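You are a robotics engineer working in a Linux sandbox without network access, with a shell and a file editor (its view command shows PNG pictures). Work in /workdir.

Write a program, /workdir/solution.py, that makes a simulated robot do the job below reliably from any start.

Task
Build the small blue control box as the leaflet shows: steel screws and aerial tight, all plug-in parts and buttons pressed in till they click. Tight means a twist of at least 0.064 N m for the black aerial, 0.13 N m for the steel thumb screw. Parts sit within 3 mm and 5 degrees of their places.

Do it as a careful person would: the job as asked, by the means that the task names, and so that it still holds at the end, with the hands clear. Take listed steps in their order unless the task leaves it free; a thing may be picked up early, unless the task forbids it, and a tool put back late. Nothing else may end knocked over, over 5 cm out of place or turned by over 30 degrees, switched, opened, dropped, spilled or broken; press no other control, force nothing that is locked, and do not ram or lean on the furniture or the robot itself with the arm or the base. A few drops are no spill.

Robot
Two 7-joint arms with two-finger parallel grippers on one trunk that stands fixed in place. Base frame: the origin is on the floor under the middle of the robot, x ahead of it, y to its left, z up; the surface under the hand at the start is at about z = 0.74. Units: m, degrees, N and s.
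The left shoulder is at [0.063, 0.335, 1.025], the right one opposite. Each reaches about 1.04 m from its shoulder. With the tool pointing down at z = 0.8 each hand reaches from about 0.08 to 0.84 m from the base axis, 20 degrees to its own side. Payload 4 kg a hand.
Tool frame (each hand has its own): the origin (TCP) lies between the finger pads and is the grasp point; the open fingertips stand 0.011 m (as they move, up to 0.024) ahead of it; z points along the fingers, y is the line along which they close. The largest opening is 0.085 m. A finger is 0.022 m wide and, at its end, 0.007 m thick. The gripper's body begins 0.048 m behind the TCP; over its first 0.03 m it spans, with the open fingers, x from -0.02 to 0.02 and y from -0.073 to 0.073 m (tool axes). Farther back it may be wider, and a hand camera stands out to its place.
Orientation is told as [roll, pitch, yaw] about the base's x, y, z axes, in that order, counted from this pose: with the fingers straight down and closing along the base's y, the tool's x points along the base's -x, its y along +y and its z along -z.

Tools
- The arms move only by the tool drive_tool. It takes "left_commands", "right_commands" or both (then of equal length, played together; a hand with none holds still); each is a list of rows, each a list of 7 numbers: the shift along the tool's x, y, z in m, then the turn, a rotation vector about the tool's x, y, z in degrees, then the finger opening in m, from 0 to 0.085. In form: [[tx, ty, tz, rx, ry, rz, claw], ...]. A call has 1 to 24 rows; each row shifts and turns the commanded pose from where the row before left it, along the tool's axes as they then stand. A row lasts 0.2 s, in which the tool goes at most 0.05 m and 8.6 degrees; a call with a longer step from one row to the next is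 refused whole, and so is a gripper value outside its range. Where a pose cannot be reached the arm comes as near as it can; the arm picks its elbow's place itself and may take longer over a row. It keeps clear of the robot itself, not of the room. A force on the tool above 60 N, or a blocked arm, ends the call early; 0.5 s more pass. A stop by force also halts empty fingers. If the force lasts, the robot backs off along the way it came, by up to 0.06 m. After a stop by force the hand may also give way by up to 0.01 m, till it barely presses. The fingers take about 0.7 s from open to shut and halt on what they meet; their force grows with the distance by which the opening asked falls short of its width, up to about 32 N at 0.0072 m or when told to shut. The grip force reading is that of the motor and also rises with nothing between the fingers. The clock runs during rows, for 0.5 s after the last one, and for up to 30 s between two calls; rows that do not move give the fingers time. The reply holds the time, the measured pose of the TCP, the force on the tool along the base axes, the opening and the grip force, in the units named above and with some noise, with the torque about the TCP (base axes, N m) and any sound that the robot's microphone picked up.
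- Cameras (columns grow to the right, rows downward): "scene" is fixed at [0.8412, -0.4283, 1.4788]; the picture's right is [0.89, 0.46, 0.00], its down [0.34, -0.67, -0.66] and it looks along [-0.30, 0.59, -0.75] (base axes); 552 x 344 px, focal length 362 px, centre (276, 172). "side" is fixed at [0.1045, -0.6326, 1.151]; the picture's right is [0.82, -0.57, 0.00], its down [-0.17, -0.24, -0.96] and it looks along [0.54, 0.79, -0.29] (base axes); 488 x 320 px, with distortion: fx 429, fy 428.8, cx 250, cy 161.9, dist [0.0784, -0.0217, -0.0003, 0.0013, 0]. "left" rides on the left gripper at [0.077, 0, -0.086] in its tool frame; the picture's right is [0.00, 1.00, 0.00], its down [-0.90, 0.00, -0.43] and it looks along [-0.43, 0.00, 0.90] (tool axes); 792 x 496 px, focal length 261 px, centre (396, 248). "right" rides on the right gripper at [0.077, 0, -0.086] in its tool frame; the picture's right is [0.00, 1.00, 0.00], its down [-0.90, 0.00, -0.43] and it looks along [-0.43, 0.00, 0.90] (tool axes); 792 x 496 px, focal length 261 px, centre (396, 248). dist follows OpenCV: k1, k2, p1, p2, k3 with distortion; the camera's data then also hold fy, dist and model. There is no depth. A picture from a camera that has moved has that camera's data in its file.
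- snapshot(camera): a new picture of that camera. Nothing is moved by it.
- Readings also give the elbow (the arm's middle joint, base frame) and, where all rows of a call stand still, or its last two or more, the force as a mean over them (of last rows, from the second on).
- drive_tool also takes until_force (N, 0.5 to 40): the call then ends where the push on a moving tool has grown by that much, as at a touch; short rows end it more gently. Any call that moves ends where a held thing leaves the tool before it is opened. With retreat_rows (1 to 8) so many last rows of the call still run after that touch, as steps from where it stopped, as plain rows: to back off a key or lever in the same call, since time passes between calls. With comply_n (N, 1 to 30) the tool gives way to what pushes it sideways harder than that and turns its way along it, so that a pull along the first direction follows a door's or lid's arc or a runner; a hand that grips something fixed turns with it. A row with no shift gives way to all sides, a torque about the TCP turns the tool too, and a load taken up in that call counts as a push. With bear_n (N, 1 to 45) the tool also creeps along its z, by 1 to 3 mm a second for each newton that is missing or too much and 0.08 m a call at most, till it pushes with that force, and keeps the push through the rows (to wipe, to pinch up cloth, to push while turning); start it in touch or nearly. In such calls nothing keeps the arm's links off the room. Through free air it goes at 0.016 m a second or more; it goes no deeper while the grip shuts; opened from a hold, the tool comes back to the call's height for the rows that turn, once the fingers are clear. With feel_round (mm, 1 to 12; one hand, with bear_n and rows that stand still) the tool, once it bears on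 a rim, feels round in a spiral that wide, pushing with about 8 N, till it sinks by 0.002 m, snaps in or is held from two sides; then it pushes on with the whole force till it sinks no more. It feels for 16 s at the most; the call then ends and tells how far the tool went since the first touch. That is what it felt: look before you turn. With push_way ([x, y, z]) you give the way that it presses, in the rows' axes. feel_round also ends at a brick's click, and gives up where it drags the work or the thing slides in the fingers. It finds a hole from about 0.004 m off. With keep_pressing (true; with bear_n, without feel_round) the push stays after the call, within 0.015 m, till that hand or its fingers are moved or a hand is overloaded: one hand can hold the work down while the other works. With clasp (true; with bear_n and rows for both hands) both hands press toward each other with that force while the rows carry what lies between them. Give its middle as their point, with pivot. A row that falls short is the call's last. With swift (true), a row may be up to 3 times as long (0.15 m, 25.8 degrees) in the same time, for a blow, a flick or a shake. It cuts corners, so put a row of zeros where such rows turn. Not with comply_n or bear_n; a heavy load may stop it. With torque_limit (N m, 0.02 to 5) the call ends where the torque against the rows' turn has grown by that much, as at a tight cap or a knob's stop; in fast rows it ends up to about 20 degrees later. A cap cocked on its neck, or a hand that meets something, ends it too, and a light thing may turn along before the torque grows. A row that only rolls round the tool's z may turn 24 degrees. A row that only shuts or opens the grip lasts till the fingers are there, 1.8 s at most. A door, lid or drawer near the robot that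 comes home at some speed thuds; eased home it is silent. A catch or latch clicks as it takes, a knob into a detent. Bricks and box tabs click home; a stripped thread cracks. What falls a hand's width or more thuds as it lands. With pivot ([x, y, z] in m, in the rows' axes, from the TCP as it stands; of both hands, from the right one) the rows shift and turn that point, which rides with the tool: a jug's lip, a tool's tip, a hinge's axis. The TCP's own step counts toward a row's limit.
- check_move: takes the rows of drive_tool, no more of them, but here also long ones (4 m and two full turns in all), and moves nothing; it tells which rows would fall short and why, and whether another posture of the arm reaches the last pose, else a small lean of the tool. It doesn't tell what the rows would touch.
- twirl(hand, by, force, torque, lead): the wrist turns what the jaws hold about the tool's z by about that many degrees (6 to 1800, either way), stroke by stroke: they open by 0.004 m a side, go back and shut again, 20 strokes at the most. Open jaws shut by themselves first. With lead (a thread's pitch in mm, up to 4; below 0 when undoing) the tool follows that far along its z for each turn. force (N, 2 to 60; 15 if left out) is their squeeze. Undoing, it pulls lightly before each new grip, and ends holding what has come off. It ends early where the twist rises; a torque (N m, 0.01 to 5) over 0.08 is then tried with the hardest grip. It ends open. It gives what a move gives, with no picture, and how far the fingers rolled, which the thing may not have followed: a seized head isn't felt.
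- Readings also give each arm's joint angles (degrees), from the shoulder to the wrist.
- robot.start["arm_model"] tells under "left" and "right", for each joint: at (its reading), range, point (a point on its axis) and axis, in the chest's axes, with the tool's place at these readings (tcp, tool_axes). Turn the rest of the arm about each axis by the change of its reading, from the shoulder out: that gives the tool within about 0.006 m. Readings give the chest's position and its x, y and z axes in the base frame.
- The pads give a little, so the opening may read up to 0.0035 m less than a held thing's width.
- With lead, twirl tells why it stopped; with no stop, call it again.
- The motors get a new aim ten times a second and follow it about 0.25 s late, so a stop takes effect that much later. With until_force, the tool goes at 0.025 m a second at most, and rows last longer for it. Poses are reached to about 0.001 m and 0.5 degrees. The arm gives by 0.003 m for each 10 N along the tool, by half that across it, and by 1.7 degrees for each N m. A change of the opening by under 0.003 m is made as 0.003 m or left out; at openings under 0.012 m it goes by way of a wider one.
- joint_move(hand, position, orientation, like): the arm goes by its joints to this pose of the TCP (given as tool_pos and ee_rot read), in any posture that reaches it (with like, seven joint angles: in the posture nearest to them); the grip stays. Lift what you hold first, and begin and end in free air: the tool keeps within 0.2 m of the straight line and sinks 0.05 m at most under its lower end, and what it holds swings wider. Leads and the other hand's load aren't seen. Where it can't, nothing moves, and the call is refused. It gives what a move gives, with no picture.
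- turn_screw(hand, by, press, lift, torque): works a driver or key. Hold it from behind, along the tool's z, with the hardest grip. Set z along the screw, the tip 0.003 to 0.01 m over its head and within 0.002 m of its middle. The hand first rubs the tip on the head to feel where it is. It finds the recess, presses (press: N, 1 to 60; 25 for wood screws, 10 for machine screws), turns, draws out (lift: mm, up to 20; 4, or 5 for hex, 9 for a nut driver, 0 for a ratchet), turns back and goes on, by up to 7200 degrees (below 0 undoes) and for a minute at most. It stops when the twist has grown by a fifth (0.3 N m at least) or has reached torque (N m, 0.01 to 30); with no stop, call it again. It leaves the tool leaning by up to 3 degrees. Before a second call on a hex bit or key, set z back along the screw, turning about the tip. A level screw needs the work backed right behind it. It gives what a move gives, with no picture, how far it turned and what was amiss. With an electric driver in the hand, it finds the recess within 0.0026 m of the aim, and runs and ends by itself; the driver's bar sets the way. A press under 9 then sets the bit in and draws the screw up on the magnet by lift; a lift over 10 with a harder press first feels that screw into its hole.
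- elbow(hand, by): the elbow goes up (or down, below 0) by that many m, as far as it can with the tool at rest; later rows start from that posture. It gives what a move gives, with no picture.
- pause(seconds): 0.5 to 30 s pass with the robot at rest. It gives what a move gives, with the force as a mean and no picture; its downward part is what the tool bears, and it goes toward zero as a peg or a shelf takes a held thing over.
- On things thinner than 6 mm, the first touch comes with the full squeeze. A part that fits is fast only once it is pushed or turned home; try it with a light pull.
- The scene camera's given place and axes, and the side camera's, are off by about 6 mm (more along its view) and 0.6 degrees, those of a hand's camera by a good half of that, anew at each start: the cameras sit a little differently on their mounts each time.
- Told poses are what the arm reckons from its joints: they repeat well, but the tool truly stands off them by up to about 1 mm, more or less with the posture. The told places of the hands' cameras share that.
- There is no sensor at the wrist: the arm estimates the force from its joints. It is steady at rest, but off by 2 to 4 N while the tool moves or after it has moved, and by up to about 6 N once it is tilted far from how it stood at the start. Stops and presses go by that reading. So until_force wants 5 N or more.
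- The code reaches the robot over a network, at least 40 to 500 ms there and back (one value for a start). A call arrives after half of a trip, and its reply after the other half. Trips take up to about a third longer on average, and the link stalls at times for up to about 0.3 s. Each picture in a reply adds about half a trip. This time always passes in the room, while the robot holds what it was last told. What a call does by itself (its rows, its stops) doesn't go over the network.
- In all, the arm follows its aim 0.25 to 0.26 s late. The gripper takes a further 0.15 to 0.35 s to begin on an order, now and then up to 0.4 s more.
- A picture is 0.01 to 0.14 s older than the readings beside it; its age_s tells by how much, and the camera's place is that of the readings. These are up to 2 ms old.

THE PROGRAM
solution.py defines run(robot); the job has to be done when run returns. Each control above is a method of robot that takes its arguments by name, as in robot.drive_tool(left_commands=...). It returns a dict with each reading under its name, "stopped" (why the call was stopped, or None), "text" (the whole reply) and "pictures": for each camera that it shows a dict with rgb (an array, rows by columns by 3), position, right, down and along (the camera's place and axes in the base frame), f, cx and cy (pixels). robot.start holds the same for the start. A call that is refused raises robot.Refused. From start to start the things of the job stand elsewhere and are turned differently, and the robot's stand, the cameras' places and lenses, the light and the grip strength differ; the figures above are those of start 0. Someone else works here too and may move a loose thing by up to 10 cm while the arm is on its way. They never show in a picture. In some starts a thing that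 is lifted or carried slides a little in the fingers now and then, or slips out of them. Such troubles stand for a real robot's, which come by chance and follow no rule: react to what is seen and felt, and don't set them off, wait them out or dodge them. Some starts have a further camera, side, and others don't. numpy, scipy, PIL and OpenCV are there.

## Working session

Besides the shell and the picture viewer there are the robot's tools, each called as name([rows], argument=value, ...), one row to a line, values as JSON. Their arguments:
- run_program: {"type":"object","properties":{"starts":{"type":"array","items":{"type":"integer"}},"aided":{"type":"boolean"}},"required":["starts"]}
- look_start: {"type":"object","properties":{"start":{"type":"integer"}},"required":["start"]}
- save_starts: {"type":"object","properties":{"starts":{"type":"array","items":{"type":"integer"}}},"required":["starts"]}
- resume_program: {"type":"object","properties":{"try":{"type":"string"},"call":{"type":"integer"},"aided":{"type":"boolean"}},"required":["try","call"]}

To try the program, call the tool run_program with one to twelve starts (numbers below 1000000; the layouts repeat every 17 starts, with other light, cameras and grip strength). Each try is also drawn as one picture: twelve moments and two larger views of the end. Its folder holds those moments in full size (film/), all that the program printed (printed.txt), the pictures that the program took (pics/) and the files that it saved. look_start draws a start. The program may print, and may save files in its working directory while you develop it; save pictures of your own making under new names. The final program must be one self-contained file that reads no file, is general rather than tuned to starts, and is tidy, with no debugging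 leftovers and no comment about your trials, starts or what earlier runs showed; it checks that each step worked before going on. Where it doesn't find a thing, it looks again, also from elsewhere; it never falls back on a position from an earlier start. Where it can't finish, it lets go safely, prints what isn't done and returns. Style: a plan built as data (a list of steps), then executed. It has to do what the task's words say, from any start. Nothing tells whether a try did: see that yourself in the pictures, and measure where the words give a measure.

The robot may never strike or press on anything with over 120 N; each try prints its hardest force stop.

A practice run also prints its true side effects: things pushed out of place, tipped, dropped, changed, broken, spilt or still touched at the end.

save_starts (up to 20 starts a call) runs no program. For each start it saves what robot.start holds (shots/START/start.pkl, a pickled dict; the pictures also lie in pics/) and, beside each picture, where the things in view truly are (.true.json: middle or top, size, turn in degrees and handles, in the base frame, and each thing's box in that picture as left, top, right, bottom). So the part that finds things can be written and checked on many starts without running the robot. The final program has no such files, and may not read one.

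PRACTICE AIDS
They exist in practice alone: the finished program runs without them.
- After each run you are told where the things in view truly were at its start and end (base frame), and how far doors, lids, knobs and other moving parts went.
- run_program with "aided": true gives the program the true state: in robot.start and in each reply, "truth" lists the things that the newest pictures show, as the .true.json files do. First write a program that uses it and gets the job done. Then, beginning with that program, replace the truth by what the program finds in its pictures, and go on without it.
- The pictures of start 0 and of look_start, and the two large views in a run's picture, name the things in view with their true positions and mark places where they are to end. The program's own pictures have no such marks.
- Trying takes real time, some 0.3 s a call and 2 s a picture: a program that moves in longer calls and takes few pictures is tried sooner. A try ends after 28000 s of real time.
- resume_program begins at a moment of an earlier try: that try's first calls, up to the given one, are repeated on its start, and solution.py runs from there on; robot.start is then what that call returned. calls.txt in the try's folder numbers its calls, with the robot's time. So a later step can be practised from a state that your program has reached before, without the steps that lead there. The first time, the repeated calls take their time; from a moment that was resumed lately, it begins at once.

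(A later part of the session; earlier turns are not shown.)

run_program(starts=[17,26,27,28,29,31,32,33,19,21], aided=true)

```text
start 17: the program ran to its end; ended at 56 s after 38 calls; force stops 0; side effects: none; picture: runs/021_start17/film.png
truly, at the start (base frame, m): blue control box middle [0.6, 0.059, 0.762], turned -88.0 degrees; circuit board middle [0.435, 0.255, 0.75], turned 138.0 degrees; blue box lid middle [0.622, -0.136, 0.756], turned -91.0 degrees; orange relay middle [0.408, 0.013, 0.753], turned -117.0 degrees; radio card middle [0.694, 0.285, 0.759], turned -95.0 degrees; battery pack middle [0.455, 0.112, 0.754], turned -77.0 degrees; steel thumb screw middle [0.522, 0.33, 0.752], turned -149.0 degrees; steel thumb screw middle [0.633, 0.369, 0.752], turned 15.0 degrees; marker tile middle [0.737, 0.082, 0.747], turned -90.0 degrees; green run button middle [0.515, -0.066, 0.747], turned -106.0 degrees; white home button middle [0.695, -0.023, 0.747], turned -151.0 degrees; black grip button middle [0.459, 0.172, 0.747], turned -23.0 degrees; red stop mushroom middle [0.495, 0.016, 0.754], turned -73.0 degrees; black aerial middle [0.729, 0.199, 0.791], turned -95.0 degrees; board rest middle [0.53, 0.225, 0.746], turned -90.0 degrees; brass pinion middle [0.525, -0.345, 0.75], turned -90.0 degrees
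truly, at the end (base frame, m): blue control box middle [0.6, 0.059, 0.762], turned -88.0 degrees; circuit board middle [0.435, 0.255, 0.75], turned 138.0 degrees; blue box lid middle [0.622, -0.136, 0.756], turned -91.0 degrees; orange relay middle [0.408, 0.013, 0.753], turned -117.0 degrees; radio card middle [0.694, 0.285, 0.759], turned -95.0 degrees; battery pack middle [0.455, 0.112, 0.754], turned -77.0 degrees; steel thumb screw middle [0.522, 0.33, 0.752], turned -149.0 degrees; steel thumb screw middle [0.633, 0.369, 0.752], turned 15.0 degrees; marker tile middle [0.737, 0.082, 0.747], turned -90.0 degrees; green run button middle [0.515, -0.066, 0.747], turned -106.0 degrees; white home button middle [0.695, -0.023, 0.747], turned -151.0 degrees; black grip button middle [0.459, 0.172, 0.747], turned -23.0 degrees; red stop mushroom middle [0.495, 0.016, 0.754], turned -73.0 degrees; black aerial middle [0.729, 0.199, 0.791], turned -95.0 degrees; control box leaflet middle [0.888, 0.062, 0.873], turned -87.0 degrees; toothed jaw middle [0.673, -0.358, 0.773], turned -94.0 degrees

start 26: the program ran to its end; ended at 59 s after 38 calls; force stops 0; side effects: none; picture: runs/021_start26/film.png
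truly, at the start (base frame, m): blue control box middle [0.567, 0.075, 0.762], turned -174.0 degrees; circuit board middle [0.729, 0.008, 0.75], turned 14.0 degrees; blue box lid middle [0.675, -0.161, 0.756], turned -101.0 degrees; orange relay middle [0.464, 0.181, 0.753], turned -16.0 degrees; radio card middle [0.692, 0.243, 0.759], turned -87.0 degrees; battery pack middle [0.607, 0.341, 0.754], turned 3.0 degrees; steel thumb screw middle [0.683, 0.096, 0.752], turned 27.0 degrees; steel thumb screw middle [0.642, 0.191, 0.752], turned -90.0 degrees; marker tile middle [0.417, 0.053, 0.747], turned 134.0 degrees; green run button middle [0.731, 0.108, 0.747], turned -128.0 degrees; white home button middle [0.488, -0.096, 0.747], turned -161.0 degrees; black grip button middle [0.506, -0.169, 0.747], turned 37.0 degrees; red stop mushroom middle [0.562, -0.149, 0.754], turned -5.0 degrees; black aerial middle [0.739, 0.163, 0.791], turned -87.0 degrees; brass pinion middle [0.525, -0.345, 0.75], turned -90.0 degrees; toothed jaw middle [0.601, -0.357, 0.773], turned -85.0 degrees
truly, at the end (base frame, m): blue control box middle [0.567, 0.075, 0.762], turned -174.0 degrees; circuit board middle [0.729, 0.008, 0.75], turned 14.0 degrees; blue box lid middle [0.675, -0.161, 0.756], turned -101.0 degrees; orange relay middle [0.464, 0.181, 0.753], turned -16.0 degrees; radio card middle [0.692, 0.243, 0.759], turned -87.0 degrees; battery pack middle [0.607, 0.341, 0.754], turned 3.0 degrees; steel thumb screw middle [0.683, 0.096, 0.752], turned 27.0 degrees; steel thumb screw middle [0.642, 0.191, 0.752], turned -90.0 degrees; marker tile middle [0.417, 0.053, 0.747], turned 134.0 degrees; green run button middle [0.731, 0.108, 0.747], turned -128.0 degrees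; white home button middle [0.488, -0.096, 0.747], turned -161.0 degrees; black grip button middle [0.506, -0.169, 0.747], turned 37.0 degrees; red stop mushroom middle [0.562, -0.149, 0.754], turned -5.0 degrees; black aerial middle [0.739, 0.163, 0.791], turned -87.0 degrees; control box leaflet middle [0.886, 0.06, 0.873], turned -90.0 degrees; toothed jaw middle [0.673, -0.359, 0.773], turned -94.0 degrees

start 27: the program ran to its end; ended at 64 s after 38 calls; force stops 0; side effects: none; picture: runs/021_start27/film.png
truly, at the start (base frame, m): blue control box middle [0.579, 0.074, 0.762], turned -177.0 degrees; circuit board middle [0.408, 0.246, 0.761], turned 159.0 degrees; blue box lid middle [0.614, -0.228, 0.756], turned -159.0 degrees; orange relay middle [0.425, 0.336, 0.753], turned 122.0 degrees; radio card middle [0.703, 0.291, 0.759], turned -117.0 degrees; battery pack middle [0.712, 0.095, 0.754], turned 6.0 degrees; steel thumb screw middle [0.554, 0.219, 0.752], turned 99.0 degrees; steel thumb screw middle [0.676, 0.38, 0.752], turned -88.0 degrees; marker tile middle [0.356, -0.051, 0.747], turned -25.0 degrees; green run button middle [0.337, -0.098, 0.747], turned -80.0 degrees; white home button middle [0.455, 0.063, 0.747], turned -62.0 degrees; black grip button middle [0.452, 0.115, 0.747], turned -62.0 degrees; red stop mushroom middle [0.626, -0.099, 0.754], turned 53.0 degrees; black aerial middle [0.702, 0.198, 0.791], turned -117.0 degrees; board rest middle [0.441, 0.217, 0.746], turned -76.0 degrees; brass pinion middle [0.525, -0.345, 0.75], turned -90.0 degrees
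truly, at the end (base frame, m): blue control box middle [0.579, 0.074, 0.762], turned -177.0 degrees; circuit board middle [0.408, 0.246, 0.761], turned 159.0 degrees; blue box lid middle [0.614, -0.228, 0.756], turned -159.0 degrees; orange relay middle [0.425, 0.336, 0.753], turned 122.0 degrees; radio card middle [0.703, 0.291, 0.759], turned -117.0 degrees; battery pack middle [0.712, 0.095, 0.754], turned 6.0 degrees; steel thumb screw middle [0.554, 0.219, 0.752], turned 99.0 degrees; steel thumb screw middle [0.676, 0.38, 0.752], turned -88.0 degrees; marker tile middle [0.356, -0.051, 0.747], turned -25.0 degrees; green run button middle [0.337, -0.098, 0.747], turned -80.0 degrees; white home button middle [0.455, 0.063, 0.747], turned -62.0 degrees; black grip button middle [0.452, 0.115, 0.747], turned -62.0 degrees; red stop mushroom middle [0.626, -0.099, 0.754], turned 53.0 degrees; black aerial middle [0.702, 0.198, 0.791], turned -117.0 degrees; control box leaflet middle [0.89, 0.063, 0.873], turned -91.0 degrees; toothed jaw middle [0.673, -0.359, 0.773], turned -94.0 degrees

start 28: the program ran to its end; ended at 58 s after 38 calls; force stops 0; side effects: none; picture: runs/021_start28/film.png
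truly, at the start (base frame, m): blue control box middle [0.571, 0.07, 0.762], turned 40.0 degrees; circuit board middle [0.547, 0.23, 0.762], turned -82.0 degrees; blue box lid middle [0.66, -0.162, 0.756], turned -74.0 degrees; orange relay middle [0.358, 0.101, 0.753], turned -134.0 degrees; radio card middle [0.705, 0.268, 0.759], turned -89.0 degrees; battery pack middle [0.866, 0.296, 0.754], turned -95.0 degrees; steel thumb screw middle [0.581, 0.347, 0.752], turned 88.0 degrees; steel thumb screw middle [0.703, 0.079, 0.752], turned 53.0 degrees; marker tile middle [0.472, -0.104, 0.747], turned 81.0 degrees; green run button middle [0.416, -0.118, 0.747], turned -59.0 degrees; white home button middle [0.43, 0.065, 0.747], turned 170.0 degrees; black grip button middle [0.716, -0.009, 0.747], turned 142.0 degrees; red stop mushroom middle [0.382, 0.033, 0.754], turned 88.0 degrees; black aerial middle [0.748, 0.186, 0.791], turned -89.0 degrees; board rest middle [0.547, 0.23, 0.746], turned -82.0 degrees; brass pinion middle [0.525, -0.345, 0.75], turned -90.0 degrees
truly, at the end (base frame, m): blue control box middle [0.571, 0.07, 0.762], turned 40.0 degrees; circuit board middle [0.547, 0.23, 0.762], turned -82.0 degrees; blue box lid middle [0.66, -0.162, 0.756], turned -74.0 degrees; orange relay middle [0.358, 0.101, 0.753], turned -134.0 degrees; radio card middle [0.705, 0.268, 0.759], turned -89.0 degrees; battery pack middle [0.866, 0.296, 0.754], turned -95.0 degrees; steel thumb screw middle [0.581, 0.347, 0.752], turned 88.0 degrees; steel thumb screw middle [0.703, 0.079, 0.752], turned 53.0 degrees; marker tile middle [0.472, -0.104, 0.747], turned 81.0 degrees; green run button middle [0.416, -0.118, 0.747], turned -59.0 degrees; white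 home button middle [0.43, 0.065, 0.747], turned 170.0 degrees; black grip button middle [0.716, -0.009, 0.747], turned 142.0 degrees; red stop mushroom middle [0.382, 0.033, 0.754], turned 88.0 degrees; black aerial middle [0.748, 0.186, 0.791], turned -89.0 degrees; control box leaflet middle [0.9, 0.038, 0.873], turned -90.0 degrees; toothed jaw middle [0.673, -0.359, 0.773], turned -94.0 degrees

start 29: the program ran to its end; ended at 54 s after 38 calls; force stops 0; side effects: none; picture: runs/021_start29/film.png
truly, at the start (base frame, m): blue control box middle [0.636, 0.088, 0.762], turned 168.0 degrees; circuit board middle [0.546, 0.349, 0.761], turned 82.0 degrees; blue box lid middle [0.711, -0.064, 0.756], turned 173.0 degrees; orange relay middle [0.433, 0.379, 0.753], turned -124.0 degrees; radio card middle [0.756, 0.293, 0.759], turned -97.0 degrees; battery pack middle [0.692, 0.351, 0.754], turned 11.0 degrees; steel thumb screw middle [0.745, 0.481, 0.752], turned 65.0 degrees; steel thumb screw middle [0.633, 0.428, 0.752], turned 149.0 degrees; marker tile middle [0.529, -0.066, 0.747], turned 151.0 degrees; green run button middle [0.5, 0.01, 0.747], turned 114.0 degrees; white home button middle [0.719, -0.166, 0.747], turned 99.0 degrees; black grip button middle [0.571, -0.114, 0.747], turned 74.0 degrees; red stop mushroom middle [0.585, 0.203, 0.754], turned -172.0 degrees; black aerial middle [0.788, 0.205, 0.791], turned -97.0 degrees; board rest middle [0.585, 0.332, 0.746], turned -91.0 degrees; brass pinion middle [0.575, -0.245, 0.75], turned -90.0 degrees
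truly, at the end (base frame, m): blue control box middle [0.636, 0.088, 0.762], turned 168.0 degrees; circuit board middle [0.546, 0.349, 0.761], turned 82.0 degrees; blue box lid middle [0.711, -0.064, 0.756], turned 173.0 degrees; orange relay middle [0.433, 0.379, 0.753], turned -124.0 degrees; radio card middle [0.756, 0.293, 0.759], turned -97.0 degrees; battery pack middle [0.692, 0.351, 0.754], turned 11.0 degrees; steel thumb screw middle [0.745, 0.481, 0.752], turned 65.0 degrees; steel thumb screw middle [0.633, 0.428, 0.752], turned 149.0 degrees; marker tile middle [0.529, -0.066, 0.747], turned 151.0 degrees; green run button middle [0.5, 0.01, 0.747], turned 114.0 degrees; white home button middle [0.719, -0.166, 0.747], turned 99.0 degrees; black grip button middle [0.571, -0.114, 0.747], turned 74.0 degrees; red stop mushroom middle [0.585, 0.203, 0.754], turned -172.0 degrees; black aerial middle [0.788, 0.205, 0.791], turned -97.0 degrees; toothed jaw middle [0.723, -0.258, 0.773], turned -94.0 degrees; toothed jaw middle [0.651, -0.257, 0.773], turned -85.0 degrees

start 31: the program ran to its end; ended at 61 s after 38 calls; force stops 0; side effects: none; picture: runs/021_start31/film.png
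truly, at the start (base frame, m): blue control box middle [0.643, 0.199, 0.762], turned 176.0 degrees; circuit board middle [0.369, 0.211, 0.75], turned 161.0 degrees; blue box lid middle [0.72, -0.118, 0.756], turned 98.0 degrees; orange relay middle [0.529, 0.381, 0.753], turned 73.0 degrees; radio card middle [0.713, 0.412, 0.759], turned -120.0 degrees; battery pack middle [0.493, 0.132, 0.754], turned -130.0 degrees; steel thumb screw middle [0.806, 0.303, 0.752], turned -64.0 degrees; steel thumb screw middle [0.589, 0.449, 0.752], turned 129.0 degrees; marker tile middle [0.452, 0.043, 0.747], turned 82.0 degrees; green run button middle [0.494, -0.003, 0.747], turned -105.0 degrees; white home button middle [0.624, 0.068, 0.747], turned -114.0 degrees; black grip button middle [0.522, -0.118, 0.747], turned 102.0 degrees; red stop mushroom middle [0.593, 0.011, 0.754], turned 117.0 degrees; black aerial middle [0.707, 0.32, 0.791], turned -120.0 degrees; board rest middle [0.456, 0.203, 0.746], turned -92.0 degrees; small parts holder middle [0.716, 0.378, 0.751], turned -120.0 degrees
truly, at the end (base frame, m): blue control box middle [0.643, 0.199, 0.762], turned 176.0 degrees; circuit board middle [0.369, 0.211, 0.75], turned 161.0 degrees; blue box lid middle [0.72, -0.118, 0.756], turned 98.0 degrees; orange relay middle [0.529, 0.381, 0.753], turned 73.0 degrees; radio card middle [0.713, 0.412, 0.759], turned -120.0 degrees; battery pack middle [0.493, 0.132, 0.754], turned -130.0 degrees; steel thumb screw middle [0.806, 0.303, 0.752], turned -64.0 degrees; steel thumb screw middle [0.589, 0.449, 0.752], turned 129.0 degrees; marker tile middle [0.452, 0.043, 0.747], turned 82.0 degrees; green run button middle [0.494, -0.003, 0.747], turned -105.0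 degrees; white home button middle [0.624, 0.068, 0.747], turned -114.0 degrees; black grip button middle [0.522, -0.118, 0.747], turned 102.0 degrees; red stop mushroom middle [0.593, 0.011, 0.754], turned 117.0 degrees; black aerial middle [0.707, 0.32, 0.791], turned -120.0 degrees; toothed jaw middle [0.723, -0.258, 0.773], turned -94.0 degrees; toothed jaw middle [0.651, -0.257, 0.773], turned -85.0 degrees

start 32: the program ran to its end; ended at 60 s after 38 calls; force stops 0; side effects: none; picture: runs/021_start32/film.png
truly, at the start (base frame, m): blue control box middle [0.711, 0.1, 0.762], turned -4.0 degrees; circuit board middle [0.457, 0.223, 0.75], turned 12.0 degrees; blue box lid middle [0.745, -0.087, 0.756], turned -107.0 degrees; orange relay middle [0.465, 0.066, 0.753], turned 153.0 degrees; radio card middle [0.74, 0.308, 0.759], turned -93.0 degrees; battery pack middle [0.667, 0.341, 0.754], turned 86.0 degrees; steel thumb screw middle [0.766, 0.424, 0.752], turned -125.0 degrees; steel thumb screw middle [0.632, 0.383, 0.752], turned 46.0 degrees; marker tile middle [0.681, 0.206, 0.747], turned -44.0 degrees; green run button middle [0.473, 0.133, 0.747], turned -126.0 degrees; white home button middle [0.448, -0.145, 0.747], turned 90.0 degrees; black grip button middle [0.567, -0.127, 0.747], turned 13.0 degrees; red stop mushroom middle [0.561, -0.074, 0.754], turned 90.0 degrees; black aerial middle [0.777, 0.223, 0.791], turned -93.0 degrees; board rest middle [0.58, 0.275, 0.746], turned -90.0 degrees; small parts holder middle [0.758, 0.279, 0.751], turned -93.0 degrees
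truly, at the end (base frame, m): blue control box middle [0.711, 0.1, 0.762], turned -4.0 degrees; circuit board middle [0.457, 0.223, 0.75], turned 12.0 degrees; blue box lid middle [0.745, -0.087, 0.756], turned -107.0 degrees; orange relay middle [0.465, 0.066, 0.753], turned 153.0 degrees; radio card middle [0.74, 0.308, 0.759], turned -93.0 degrees; battery pack middle [0.667, 0.341, 0.754], turned 86.0 degrees; steel thumb screw middle [0.766, 0.424, 0.752], turned -125.0 degrees; steel thumb screw middle [0.632, 0.383, 0.752], turned 46.0 degrees; marker tile middle [0.681, 0.206, 0.747], turned -44.0 degrees; green run button middle [0.473, 0.133, 0.747], turned -126.0 degrees; white home button middle [0.448, -0.145, 0.747], turned 90.0 degrees; black grip button middle [0.567, -0.127, 0.747], turned 13.0 degrees; red stop mushroom middle [0.561, -0.074, 0.754], turned 90.0 degrees; black aerial middle [0.777, 0.223, 0.791], turned -93.0 degrees; toothed jaw middle [0.723, -0.309, 0.773], turned -94.0 degrees; toothed jaw middle [0.651, -0.307, 0.773], turned -85.0 degrees

start 33: the program ran to its end; ended at 60 s after 38 calls; force stops 0; side effects: none; picture: runs/021_start33/film.png
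truly, at the start (base frame, m): blue control box middle [0.604, 0.07, 0.762], turned -86.0 degrees; circuit board middle [0.469, 0.081, 0.75], turned -116.0 degrees; blue box lid middle [0.685, -0.21, 0.756], turned -85.0 degrees; orange relay middle [0.466, 0.26, 0.753], turned 137.0 degrees; radio card middle [0.686, 0.291, 0.759], turned -84.0 degrees; battery pack middle [0.565, 0.288, 0.754], turned 106.0 degrees; steel thumb screw middle [0.788, 0.308, 0.752], turned 47.0 degrees; steel thumb screw middle [0.669, -0.053, 0.752], turned -168.0 degrees; marker tile middle [0.473, -0.004, 0.747], turned -67.0 degrees; green run button middle [0.723, 0.115, 0.747], turned -110.0 degrees; white home button middle [0.52, -0.091, 0.747], turned -60.0 degrees; black grip button middle [0.581, -0.162, 0.747], turned 22.0 degrees; red stop mushroom middle [0.513, -0.221, 0.754], turned 167.0 degrees; black aerial middle [0.737, 0.212, 0.791], turned -84.0 degrees; board rest middle [0.53, 0.225, 0.746], turned -90.0 degrees; small parts holder middle [0.709, 0.265, 0.751], turned -84.0 degrees
truly, at the end (base frame, m): blue control box middle [0.604, 0.07, 0.762], turned -86.0 degrees; circuit board middle [0.469, 0.081, 0.75], turned -116.0 degrees; blue box lid middle [0.685, -0.21, 0.756], turned -85.0 degrees; orange relay middle [0.466, 0.26, 0.753], turned 137.0 degrees; radio card middle [0.686, 0.291, 0.759], turned -84.0 degrees; battery pack middle [0.565, 0.288, 0.754], turned 106.0 degrees; steel thumb screw middle [0.788, 0.308, 0.752], turned 47.0 degrees; steel thumb screw middle [0.669, -0.053, 0.752], turned -168.0 degrees; marker tile middle [0.473, -0.004, 0.747], turned -67.0 degrees; green run button middle [0.723, 0.115, 0.747], turned -110.0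 degrees; white home button middle [0.52, -0.091, 0.747], turned -60.0 degrees; black grip button middle [0.581, -0.162, 0.747], turned 22.0 degrees; red stop mushroom middle [0.513, -0.221, 0.754], turned 167.0 degrees; black aerial middle [0.737, 0.212, 0.791], turned -84.0 degrees; control box leaflet middle [0.87, -0.004, 0.873], turned -90.0 degrees; toothed jaw middle [0.673, -0.359, 0.773], turned -94.0 degrees

start 19: the program ran to its end; ended at 67 s after 38 calls; force stops 0; side effects: none; picture: runs/021_start19/film.png
truly, at the start (base frame, m): blue control box middle [0.674, 0.165, 0.762], turned -94.0 degrees; circuit board middle [0.513, 0.162, 0.75], turned -65.0 degrees; blue box lid middle [0.711, -0.026, 0.756], turned -80.0 degrees; orange relay middle [0.523, 0.263, 0.753], turned -112.0 degrees; radio card middle [0.733, 0.379, 0.759], turned -101.0 degrees; battery pack middle [0.794, 0.165, 0.754], turned -26.0 degrees; steel thumb screw middle [0.582, 0.471, 0.752], turned -127.0 degrees; steel thumb screw middle [0.554, 0.388, 0.752], turned -83.0 degrees; marker tile middle [0.609, -0.123, 0.747], turned -133.0 degrees; green run button middle [0.555, -0.013, 0.747], turned 30.0 degrees; white home button middle [0.786, 0.221, 0.747], turned 98.0 degrees; black grip button middle [0.767, -0.165, 0.747], turned -34.0 degrees; red stop mushroom middle [0.475, -0.127, 0.754], turned -11.0 degrees; black aerial middle [0.759, 0.29, 0.791], turned -101.0 degrees; board rest middle [0.58, 0.325, 0.746], turned -90.0 degrees; brass pinion middle [0.575, -0.245, 0.75], turned -90.0 degrees
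truly, at the end (base frame, m): blue control box middle [0.674, 0.165, 0.762], turned -94.0 degrees; circuit board middle [0.513, 0.162, 0.75], turned -65.0 degrees; blue box lid middle [0.711, -0.026, 0.756], turned -80.0 degrees; orange relay middle [0.523, 0.263, 0.753], turned -112.0 degrees; radio card middle [0.733, 0.379, 0.759], turned -101.0 degrees; battery pack middle [0.794, 0.165, 0.754], turned -26.0 degrees; steel thumb screw middle [0.554, 0.388, 0.752], turned -83.0 degrees; marker tile middle [0.609, -0.123, 0.747], turned -133.0 degrees; green run button middle [0.555, -0.013, 0.747], turned 30.0 degrees; white home button middle [0.786, 0.221, 0.747], turned 98.0 degrees; black grip button middle [0.767, -0.165, 0.747], turned -34.0 degrees; red stop mushroom middle [0.475, -0.127, 0.754], turned -11.0 degrees; black aerial middle [0.759, 0.29, 0.791], turned -101.0 degrees; toothed jaw middle [0.723, -0.259, 0.773], turned -94.0 degrees; toothed jaw middle [0.651, -0.257, 0.773], turned -85.0 degrees; wrist camera middle [0.78, -0.28, 0.753], turned -96.0 degrees

start 21: the program ran to its end; ended at 59 s after 38 calls; force stops 0; side effects: none; picture: runs/021_start21/film.png
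truly, at the start (base frame, m): blue control box middle [0.738, 0.147, 0.762], turned 89.0 degrees; circuit board middle [0.521, 0.254, 0.75], turned -39.0 degrees; blue box lid middle [0.775, -0.075, 0.756], turned -73.0 degrees; orange relay middle [0.611, 0.121, 0.753], turned 127.0 degrees; radio card middle [0.773, 0.414, 0.759], turned -101.0 degrees; battery pack middle [0.656, 0.442, 0.754], turned -31.0 degrees; steel thumb screw middle [0.569, 0.117, 0.752], turned 55.0 degrees; steel thumb screw middle [0.742, 0.263, 0.752], turned 126.0 degrees; marker tile middle [0.583, 0.007, 0.747], turned -153.0 degrees; green run button middle [0.506, -0.087, 0.747], turned -177.0 degrees; white home button middle [0.614, 0.234, 0.747], turned -23.0 degrees; black grip button middle [0.556, 0.064, 0.747], turned -158.0 degrees; red stop mushroom middle [0.616, -0.179, 0.754], turned -118.0 degrees; black aerial middle [0.798, 0.324, 0.791], turned -101.0 degrees; brass pinion middle [0.625, -0.245, 0.75], turned -90.0 degrees; board rest middle [0.63, 0.325, 0.746], turned -90.0 degrees
truly, at the end (base frame, m): blue control box middle [0.738, 0.147, 0.762], turned 89.0 degrees; circuit board middle [0.521, 0.254, 0.75], turned -39.0 degrees; blue box lid middle [0.775, -0.075, 0.756], turned -73.0 degrees; orange relay middle [0.611, 0.121, 0.753], turned 127.0 degrees; radio card middle [0.773, 0.414, 0.759], turned -101.0 degrees; battery pack middle [0.656, 0.442, 0.754], turned -31.0 degrees; steel thumb screw middle [0.569, 0.117, 0.752], turned 55.0 degrees; steel thumb screw middle [0.742, 0.263, 0.752], turned 126.0 degrees; marker tile middle [0.583, 0.007, 0.747], turned -153.0 degrees; green run button middle [0.506, -0.087, 0.747], turned -177.0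 degrees; white home button middle [0.614, 0.234, 0.747], turned -23.0 degrees; black grip button middle [0.556, 0.064, 0.747], turned -158.0 degrees; red stop mushroom middle [0.616, -0.179, 0.754], turned -118.0 degrees; black aerial middle [0.798, 0.324, 0.791], turned -101.0 degrees; toothed jaw middle [0.701, -0.257, 0.773], turned -85.0 degrees; brass pinion middle [0.625, -0.245, 0.75], turned -90.0 degrees
```

```bash
cd /workdir && ls -la . src tools data | head -100 && wc -l src/*.py && cat src/a_base.py src/b_shapes.py
```

```text
.:
total 104
drwxr-xr-x 11 agent agent  4096 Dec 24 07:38 .
drwxr-xr-x 22 root  root   4096 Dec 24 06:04 ..
drwxr-xr-x  2 agent agent  4096 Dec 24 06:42 __pycache__
drwxr-xr-x  2 agent agent  4096 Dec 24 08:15 data
-rw-r--r--  1 agent agent  4849 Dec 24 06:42 lib.py
-rw-r--r--  1 agent agent  1255 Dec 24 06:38 phys.py
drwxr-xr-x  2 agent agent  4096 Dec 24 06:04 pics
drwxr-xr-x 46 agent agent  4096 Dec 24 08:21 runs
drwxr-xr-x 59 agent agent  4096 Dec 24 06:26 shots
-rw-r--r--  1 agent agent 49111 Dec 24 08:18 solution.py
drwxr-xr-x  2 agent agent  4096 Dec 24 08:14 src
drwxr-xr-x  3 agent agent  4096 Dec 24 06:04 start0
drwxr-xr-x  2 agent agent  4096 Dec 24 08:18 tools
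drwxr-xr-x  2 agent agent  4096 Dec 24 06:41 view

data:
total 90988
drwxr-xr-x  2 agent agent    4096 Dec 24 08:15 .
drwxr-xr-x 11 agent agent    4096 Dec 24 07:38 ..
-rw-r--r--  1 agent agent  986732 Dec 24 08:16 bench13.pkl
-rw-r--r--  1 agent agent  987365 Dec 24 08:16 bench18.pkl
-rw-r--r--  1 agent agent  638909 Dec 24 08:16 bench19.pkl
-rw-r--r--  1 agent agent 1026620 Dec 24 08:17 bench20.pkl
-rw-r--r--  1 agent agent  650012 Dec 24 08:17 bench21.pkl
-rw-r--r--  1 agent agent  635204 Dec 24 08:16 bench22.pkl
-rw-r--r--  1 agent agent 1022036 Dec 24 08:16 bench23.pkl
-rw-r--r--  1 agent agent 1038332 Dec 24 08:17 bench24.pkl
-rw-r--r--  1 agent agent 1044188 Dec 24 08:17 bench25.pkl
-rw-r--r--  1 agent agent 9455923 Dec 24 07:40 s13.pkl
-rw-r--r--  1 agent agent 9455918 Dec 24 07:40 s18.pkl
-rw-r--r--  1 agent agent 9455895 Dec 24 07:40 s19.pkl
-rw-r--r--  1 agent agent 9455920 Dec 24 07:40 s20.pkl
-rw-r--r--  1 agent agent 9455905 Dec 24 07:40 s21.pkl
-rw-r--r--  1 agent agent 9455926 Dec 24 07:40 s22.pkl
-rw-r--r--  1 agent agent 9455925 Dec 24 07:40 s23.pkl
-rw-r--r--  1 agent agent 9455933 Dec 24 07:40 s24.pkl
-rw-r--r--  1 agent agent 9455929 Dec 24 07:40 s25.pkl

src:
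total 76
drwxr-xr-x  2 agent agent  4096 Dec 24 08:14 .
drwxr-xr-x 11 agent agent  4096 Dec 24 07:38 ..
-rw-r--r--  1 agent agent  1966 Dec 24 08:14 a_base.py
-rw-r--r--  1 agent agent 10871 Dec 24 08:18 b_shapes.py
-rw-r--r--  1 agent agent  1417 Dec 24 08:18 c_hand.py
-rw-r--r--  1 agent agent 10002 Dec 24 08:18 d_view.py
-rw-r--r--  1 agent agent  6143 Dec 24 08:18 e_fit.py
-rw-r--r--  1 agent agent  2117 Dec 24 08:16 f_room.py
-rw-r--r--  1 agent agent  2766 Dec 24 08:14 g_parts.py
-rw-r--r--  1 agent agent  3428 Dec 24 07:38 k_kin.py
-rw-r--r--  1 agent agent  4342 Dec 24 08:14 l_arm.py
-rw-r--r--  1 agent agent  5334 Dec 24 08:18 m_bench.py

tools:
total 96
drwxr-xr-x  2 agent agent 4096 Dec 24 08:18 .
drwxr-xr-x 11 agent agent 4096 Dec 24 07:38 ..
-rw-r--r--  1 agent agent  176 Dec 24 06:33 D0.npy
-rw-r--r--  1 agent agent 2118 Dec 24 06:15 ba.py
-rw-r--r--  1 agent agent  258 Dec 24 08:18 build.py
-rw-r--r--  1 agent agent  991 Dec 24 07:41 dev.py
-rw-r--r--  1 agent agent 1359 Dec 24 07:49 dv.py
-rw-r--r--  1 agent agent 7203 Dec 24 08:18 e_fit_with_ba.py.txt
-rw-r--r--  1 agent agent 4870 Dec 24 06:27 fingers.py
-rw-r--r--  1 agent agent  656 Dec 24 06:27 fingersE.npy
-rw-r--r--  1 agent agent  656 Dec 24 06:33 fingersE2.npy
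-rw-r--r--  1 agent agent 6624 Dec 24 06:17 geo.py
-rw-r--r--  1 agent agent 2586 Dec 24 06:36 m1.py
-rw-r--r--  1 agent agent 1270 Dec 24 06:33 m2.py
-rw-r--r--  1 agent agent 2808 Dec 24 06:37 m3.py
-rw-r--r--  1 agent agent  945 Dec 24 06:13 mont.py
-rw-r--r--  1 agent agent 1404 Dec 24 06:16 ortho.py
-rw-r--r--  1 agent agent 2194 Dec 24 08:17 stock.py
-rw-r--r--  1 agent agent  670 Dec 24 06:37 t.py
-rw-r--r--  1 agent agent  902 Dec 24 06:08 tab.py
-rw-r--r--  1 agent agent  724 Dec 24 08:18 tail_survey.py
   83 src/a_base.py
  185 src/b_shapes.py
   44 src/c_hand.py
  184 src/d_view.py
  125 src/e_fit.py
   38 src/f_room.py
   64 src/g_parts.py
   62 src/k_kin.py
   97 src/l_arm.py
  109 src/m_bench.py
  991 total
"""Build the blue control box as its leaflet shows.

Lengths are millimetres and angles degrees; poses are 4 x 4 matrices in the base frame.
Things are found and measured by matching small solid models to the hand cameras' pictures.
"""
from dataclasses import dataclass, replace
from functools import lru_cache
from itertools import product

import cv2
import numpy as np
from scipy import ndimage
from scipy.spatial.transform import Rotation


class Trouble(Exception):
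    """An action did not come out as it should."""


class Lost(Trouble):
    """A thing is no longer where it was taken to be."""

    def __init__(self, message, thing):
        super().__init__(message)
        self.thing = thing


# ---------------------------------------------------------------- poses

TABLE = 740.0
X, Y, Z = np.eye(3)
DOWN = np.diag([-1.0, 1.0, -1.0, 1.0])


def shift(*offset):
    pose = np.eye(4)
    pose[:3, 3] = np.hstack(offset)
    return pose


def turn(axis, degrees=1.0):
    pose = np.eye(4)
    pose[:3, :3] = cv2.Rodrigues(np.radians(np.multiply(axis, float(degrees))))[0]
    return pose


def twist(six):
    """The pose made by three shifts and a rotation vector."""
    return shift(six[:3]) @ turn(six[3:])


def inverse(pose):
    return np.linalg.inv(pose)


def place(pose, points):
    return points @ pose[:3, :3].T + pose[:3, 3]


def unit(vectors):
    return vectors / (np.linalg.norm(vectors, axis=-1, keepdims=True) + 1e-9)


def angle(a, b):
    return np.degrees(np.arccos(np.clip(unit(a) @ unit(b), -1, 1)))


def rotation(pose):
    return Rotation.from_matrix(pose[:3, :3]).as_rotvec(degrees=True)


def heading(pose):
    return np.degrees(np.arctan2(pose[1, 0], pose[0, 0]))


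def distance(a, b):
    return np.linalg.norm(a[:3, 3] - b[:3, 3])


def hand_pose(x, y, z, yaw, lean=0.0):
    """Fingers down at this yaw, leaning about the line along which they close."""
    return shift(x, y, z) @ turn(Z, yaw) @ DOWN @ turn(Y, lean)


# ---------------------------------------------------------------- solid models

def spread(low, high, pitch):
    count = max(1, round((high - low) / pitch))
    return low + (np.arange(count) + 0.5) * (high - low) / count


class Brick:
    """An upright block. Without height it is a flat mark; with a wall it is an open frame."""

    def __init__(self, x, y, bottom, top, length, width, colour, wall=0.0):
        self.low = np.array([x - length / 2, y - width / 2, bottom])
        self.high = np.array([x + length / 2, y + width / 2, top])
        self.colour, self.wall, self.flat = colour, wall, top == bottom
        self.blocks = [] if self.flat else [(self.low, self.high)]
        if wall:
            self.blocks = [block for side in wall * np.eye(3)[:2] for block in (
                (self.low, np.where(side, self.low + side, self.high)),
                (np.where(side, self.high - side, self.low), self.high))]

    def edges(self, pitch):
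        inset = self.wall * (X + Y)
        frames = [(self.low, self.high)]
        if self.wall:
            frames.append((np.where(Z, self.high, self.low + inset), self.high - inset))
        for (low, high), axis in product(frames, range(3)):
            if high[axis] - low[axis] > 3:
                spans = [spread(low[k], high[k], pitch) if k == axis else sorted({low[k], high[k]}) for k in range(3)]
                points = np.array(list(product(*spans)))
                yield points, np.tile(np.eye(3)[axis], (len(points), 1))

    def faces(self, pitch):
        for (low, high), axis, sign in product(self.blocks or [(self.low, self.high)], range(3), (-1, 1)):
            if np.delete(high - low, axis).min() > 1.9 and (sign > 0 or not self.flat):
                spans = [[high[k] if sign > 0 else low[k]] if k == axis else spread(low[k], high[k], pitch)
                         for k in range(3)]
                points = np.array(list(product(*spans)))
                yield points, np.tile(sign * np.eye(3)[axis], (len(points), 1))


class Drum:
    """An upright cylinder or cone. Without height it is a flat mark."""

    def __init__(self, x, y, bottom, top, radius, colour, top_radius=None):
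        self.centre = np.array([x, y, 0.0])
        self.bottom, self.top, self.colour, self.flat = bottom, top, colour, top == bottom
        self.radius, self.top_radius = radius, top_radius or radius
        self.low = self.centre + [-radius, -radius, bottom]
        self.high = self.centre + [radius, radius, top]

    @staticmethod
    def spokes(radius, pitch, least):
        turns = np.linspace(0, 2 * np.pi, max(least, round(2 * np.pi * radius / pitch)), endpoint=False)
        return np.column_stack([np.cos(turns), np.sin(turns), 0 * turns])

    def edges(self, pitch):
        for z, radius in {(self.bottom, self.radius), (self.top, self.top_radius)}:
            spokes = self.spokes(radius, pitch, 10)
            yield self.centre + z * Z + radius * spokes, np.cross(Z, spokes)

    def flanks(self, eye, pitch):
        """The two lines that bound the side as seen from the eye."""
        away = eye - self.centre
        taper = (self.top_radius - self.radius) / (self.top - self.bottom)
        half = np.arccos(np.clip((self.radius + taper * (eye[2] - self.bottom)) / np.hypot(*away[:2]), -1, 1))
        for side in np.arctan2(away[1], away[0]) + np.array([-half, half]):
            spoke = np.array([np.cos(side), np.sin(side), 0])
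            line = Z + taper * spoke
            rises = spread(0, self.top - self.bottom, pitch)[:, None]
            yield self.centre + self.bottom * Z + self.radius * spoke + rises * line, np.tile(unit(line), (len(rises), 1))

    def faces(self, pitch):
        for z, radius, sign in [(self.top, self.top_radius, 1)] + [(self.bottom, self.radius, -1)] * (not self.flat):
            points = np.vstack([r * self.spokes(r, pitch, 3) for r in spread(0, radius, pitch)])
            yield self.centre + z * Z + points, np.tile(sign * Z, (len(points), 1))
        if self.top - self.bottom > 1.9:
            for z in spread(self.bottom, self.top, pitch):
                radius = np.interp(z, [self.bottom, self.top], [self.radius, self.top_radius])
                spokes = self.spokes(radius, pitch, 6)
                yield self.centre + z * Z + radius * spokes, spokes


class Shape:
    """A rigid thing made of bricks and drums: its edges, its coloured skin, its bulk."""

    def __init__(self, pitch, *pieces, tops=()):
        self.pitch = pitch
        self.low = np.min([piece.low for piece in pieces], 0)
        self.high = np.max([piece.high for piece in pieces], 0)
        self.middle = (self.low + self.high) / 2
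        self.size = np.linalg.norm(self.high - self.middle)
        self.drums = [piece for piece in pieces if isinstance(piece, Drum) and not piece.flat]
        self.blocks = np.array([block for piece in pieces for block in getattr(piece, 'blocks', [])]).reshape(-1, 2, 3)
        self.rods = np.array([(*d.centre[:2], d.bottom, d.top, d.radius, d.top_radius) for d in self.drums]).reshape(-1, 6)
        points, tangents = map(np.vstack, zip(*[edge for piece in pieces for edge in piece.edges(pitch)]))
        outside = self.gap_to(points) > -0.1
        self.edge_points, self.tangents = points[outside], tangents[outside]
        skin = []
        for index, piece in enumerate(pieces):
            for points, normals in piece.faces(1.25 * pitch):
                bare = self.gap_to(points + 0.3 * normals) > 0
                for mark in [later for later in pieces[index + 1:] if later.flat]:
                    bare &= np.any((points < mark.low - 0.1) | (points > mark.high + 0.1), 1)
                skin += [(point, normal, piece.colour) for point, normal in zip(points[bare], normals[bare])]
        self.skin, self.normals, self.colours = map(np.array, zip(*skin))
        self.tops = tops or [pieces[0].colour]
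        self.round = not len(self.blocks)

    def gap_to(self, points):
        """Distance of each point from the bulk; below zero inside it."""
        points = points[:, None]
        beyond = np.maximum(self.blocks[:, 0] - points, points - self.blocks[:, 1])
        x, y, bottom, top, radius, top_radius = self.rods.T
        z = points[..., 2]
        radii = radius + (top_radius - radius) * np.clip((z - bottom) / (top - bottom), 0, 1)
        around = np.stack([np.hypot(points[..., 0] - x, points[..., 1] - y) - radii, np.maximum(bottom - z, z - top)], -1)
        return np.hstack([np.linalg.norm(np.maximum(d, 0), axis=-1) + np.minimum(d.max(-1), 0)
                          for d in (beyond, around)]).min(1)

    def hides(self, points, eye, skin=0.15):
        """Which points the bulk hides from the eye; a skin below zero swells the bulk."""
        rays = (eye - points)[:, None] + 1e-7
        points = points[:, None]
        near = (self.blocks[:, 0] + skin - points) / rays
        far = (self.blocks[:, 1] - skin - points) / rays
        hidden = np.any(np.maximum(np.minimum(near, far).max(-1), 0) < np.minimum(np.maximum(near, far).min(-1), 1), 1)
        offset = points[..., :2] - self.rods[:, :2]
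        a, b = np.sum(rays[..., :2] ** 2, -1), np.sum(offset * rays[..., :2], -1)
        root = np.sqrt(np.maximum(b * b - a * (np.sum(offset ** 2, -1) - (self.rods[:, 4:].min(1) - skin) ** 2), 0))
        near = (self.rods[:, 2] + skin - points[..., 2]) / rays[..., 2]
        far = (self.rods[:, 3] - skin - points[..., 2]) / rays[..., 2]
        enter = np.maximum(np.maximum((-b - root) / a, np.minimum(near, far)), 0)
        leave = np.minimum(np.minimum((-b + root) / a, np.maximum(near, far)), 1)
        return hidden | np.any(enter < leave, 1)

    def outline(self, eye):
        """Points and directions of the edges seen from the eye."""
        lines = [(self.edge_points, self.tangents)]
        lines += [flank for drum in self.drums if drum.top - drum.bottom > 3 for flank in drum.flanks(eye, self.pitch)]
        points, tangents = map(np.vstack, zip(*lines))
        seen = ~self.hides(points, eye)
        return points[seen], tangents[seen]


def button(colour):
    return Shape(3, Drum(0, 0, 0, 15, 11, colour))


CORNERS = [(69, 44), (-69, -44)]
PINS = [(-35, -29), (-35, 29), (35, -29)]
STEMS = {'green': (-32, -28), 'white': (12, -28), 'black': (56, -28)}
MARKER = ['1101', '0110', '1000', '0101']

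BOX = Shape(8, Brick(0, 0, 0, 44, 160, 110, 'blue', wall=3), Brick(0, 0, 3, 6, 156, 106, 'blue'),
            Brick(-52, 6, 6, 13, 28.6, 56.6, 'black', wall=2.5),
            *[Drum(x, y, 6, 44, 7.4, 'blue') for x, y in CORNERS],
            *[Drum(x, y, 44, 44, 4.7, 'any') for x, y in CORNERS],
            *[Drum(16 + x, y - 4, 6, 12, 4.2, 'blue') for x, y in PINS + [(35, 29)]],
            *[Drum(16 + x, y - 4, 12, 19, 2, 'any') for x, y in PINS])
BOARD = Shape(4, Brick(0, 0, 0, 1.6, 82, 70, 'green'), Brick(-3, -2, 1.6, 19.6, 16, 20, 'steel'),
              Brick(25, -8, 1.6, 11, 22.6, 28.6, 'black', wall=2), Brick(25, -8, 1.6, 1.6, 18, 24, 'black'),
              Brick(-3, 25, 1.6, 11, 38, 12.7, 'white', wall=2), Brick(-3, 25, 1.6, 1.6, 34, 8, 'any'),
              *[Drum(x, y, 1.6, 1.6, 2.6, 'any') for x, y in PINS])
LID = Shape(6, Brick(0, 0, 6, 10, 160, 110, 'blue'), Brick(0, 0, 0, 6, 120, 102, 'blue'),
            Drum(-4, 18, 10, 24, 19, 'yellow'), Drum(-4, 18, 24, 31, 4.8, 'red'),
            *[Drum(x, y, 10, 14, 13, 'white') for x, y in STEMS.values()],
            *[Drum(x, y, 14, 21, 4.8, colour) for colour, (x, y) in STEMS.items()],
            Brick(37, 16, 10, 15, 32.6, 32.6, 'blue', wall=2.5),
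            Drum(-60, 36, 10, 12.5, 7, 'any'), Drum(-60, 36, 12.5, 20, 2, 'any'),
            *[Drum(x, y, 10, 10, 2.9, 'any') for x, y in CORNERS])
RELAY = Shape(3, Brick(0, 0, 0, 26, 16, 22, 'orange'))
CARD = Shape(3, Brick(0, 0, 0, 27, 32, 6, 'purple'))
BATTERY = Shape(4, Brick(0, -16.5, 0, 28, 22, 17, 'yellow'), Brick(0, 16.5, 0, 28, 22, 17, 'yellow'),
                Brick(0, 0, 0, 28, 22, 16, 'black'))
SCREW = Shape(2.5, Drum(0, 0, 0, 9, 2.5, 'steel'), Drum(0, 0, 9, 14, 5.5, 'steel'), Drum(0, 0, 14, 25, 9, 'steel'))
TILE = Shape(3, Brick(0, 0, 0, 15, 26, 26, 'white'), Brick(0, 0, 15, 15, 20, 20, 'any'),
             *[Brick(column * 10 / 3 - 5, 5 - row * 10 / 3, 15, 15, 2.9, 2.9, 'white' if cell == '1' else 'black')
               for row, cells in enumerate(MARKER) for column, cell in enumerate(cells)], tops=['white', 'black'])
MUSHROOM = Shape(4, Drum(0, 0, 0, 15.7, 10.5, 'red'), Drum(0, 0, 15.7, 24, 19, 'red'))
AERIAL = Shape(3, Drum(0, 0, 0, 14, 7.5, 'black'), Drum(0, 0, 14, 73, 6.8, 'black', top_radius=4.5))
HOLDER = Shape(8, Brick(0, 0, 0, 14, 150, 72, 'grey'), Drum(-55, 22, 14, 14, 3, 'any'), Drum(0, 22, 14, 14, 3, 'any'))
REST = Shape(4, Brick(-25, 0, 0, 12, 8, 70, 'grey'), Brick(25, 0, 0, 12, 8, 70, 'grey'),
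             Brick(0, 0, 0, 3.5, 42, 12, 'grey'))
```

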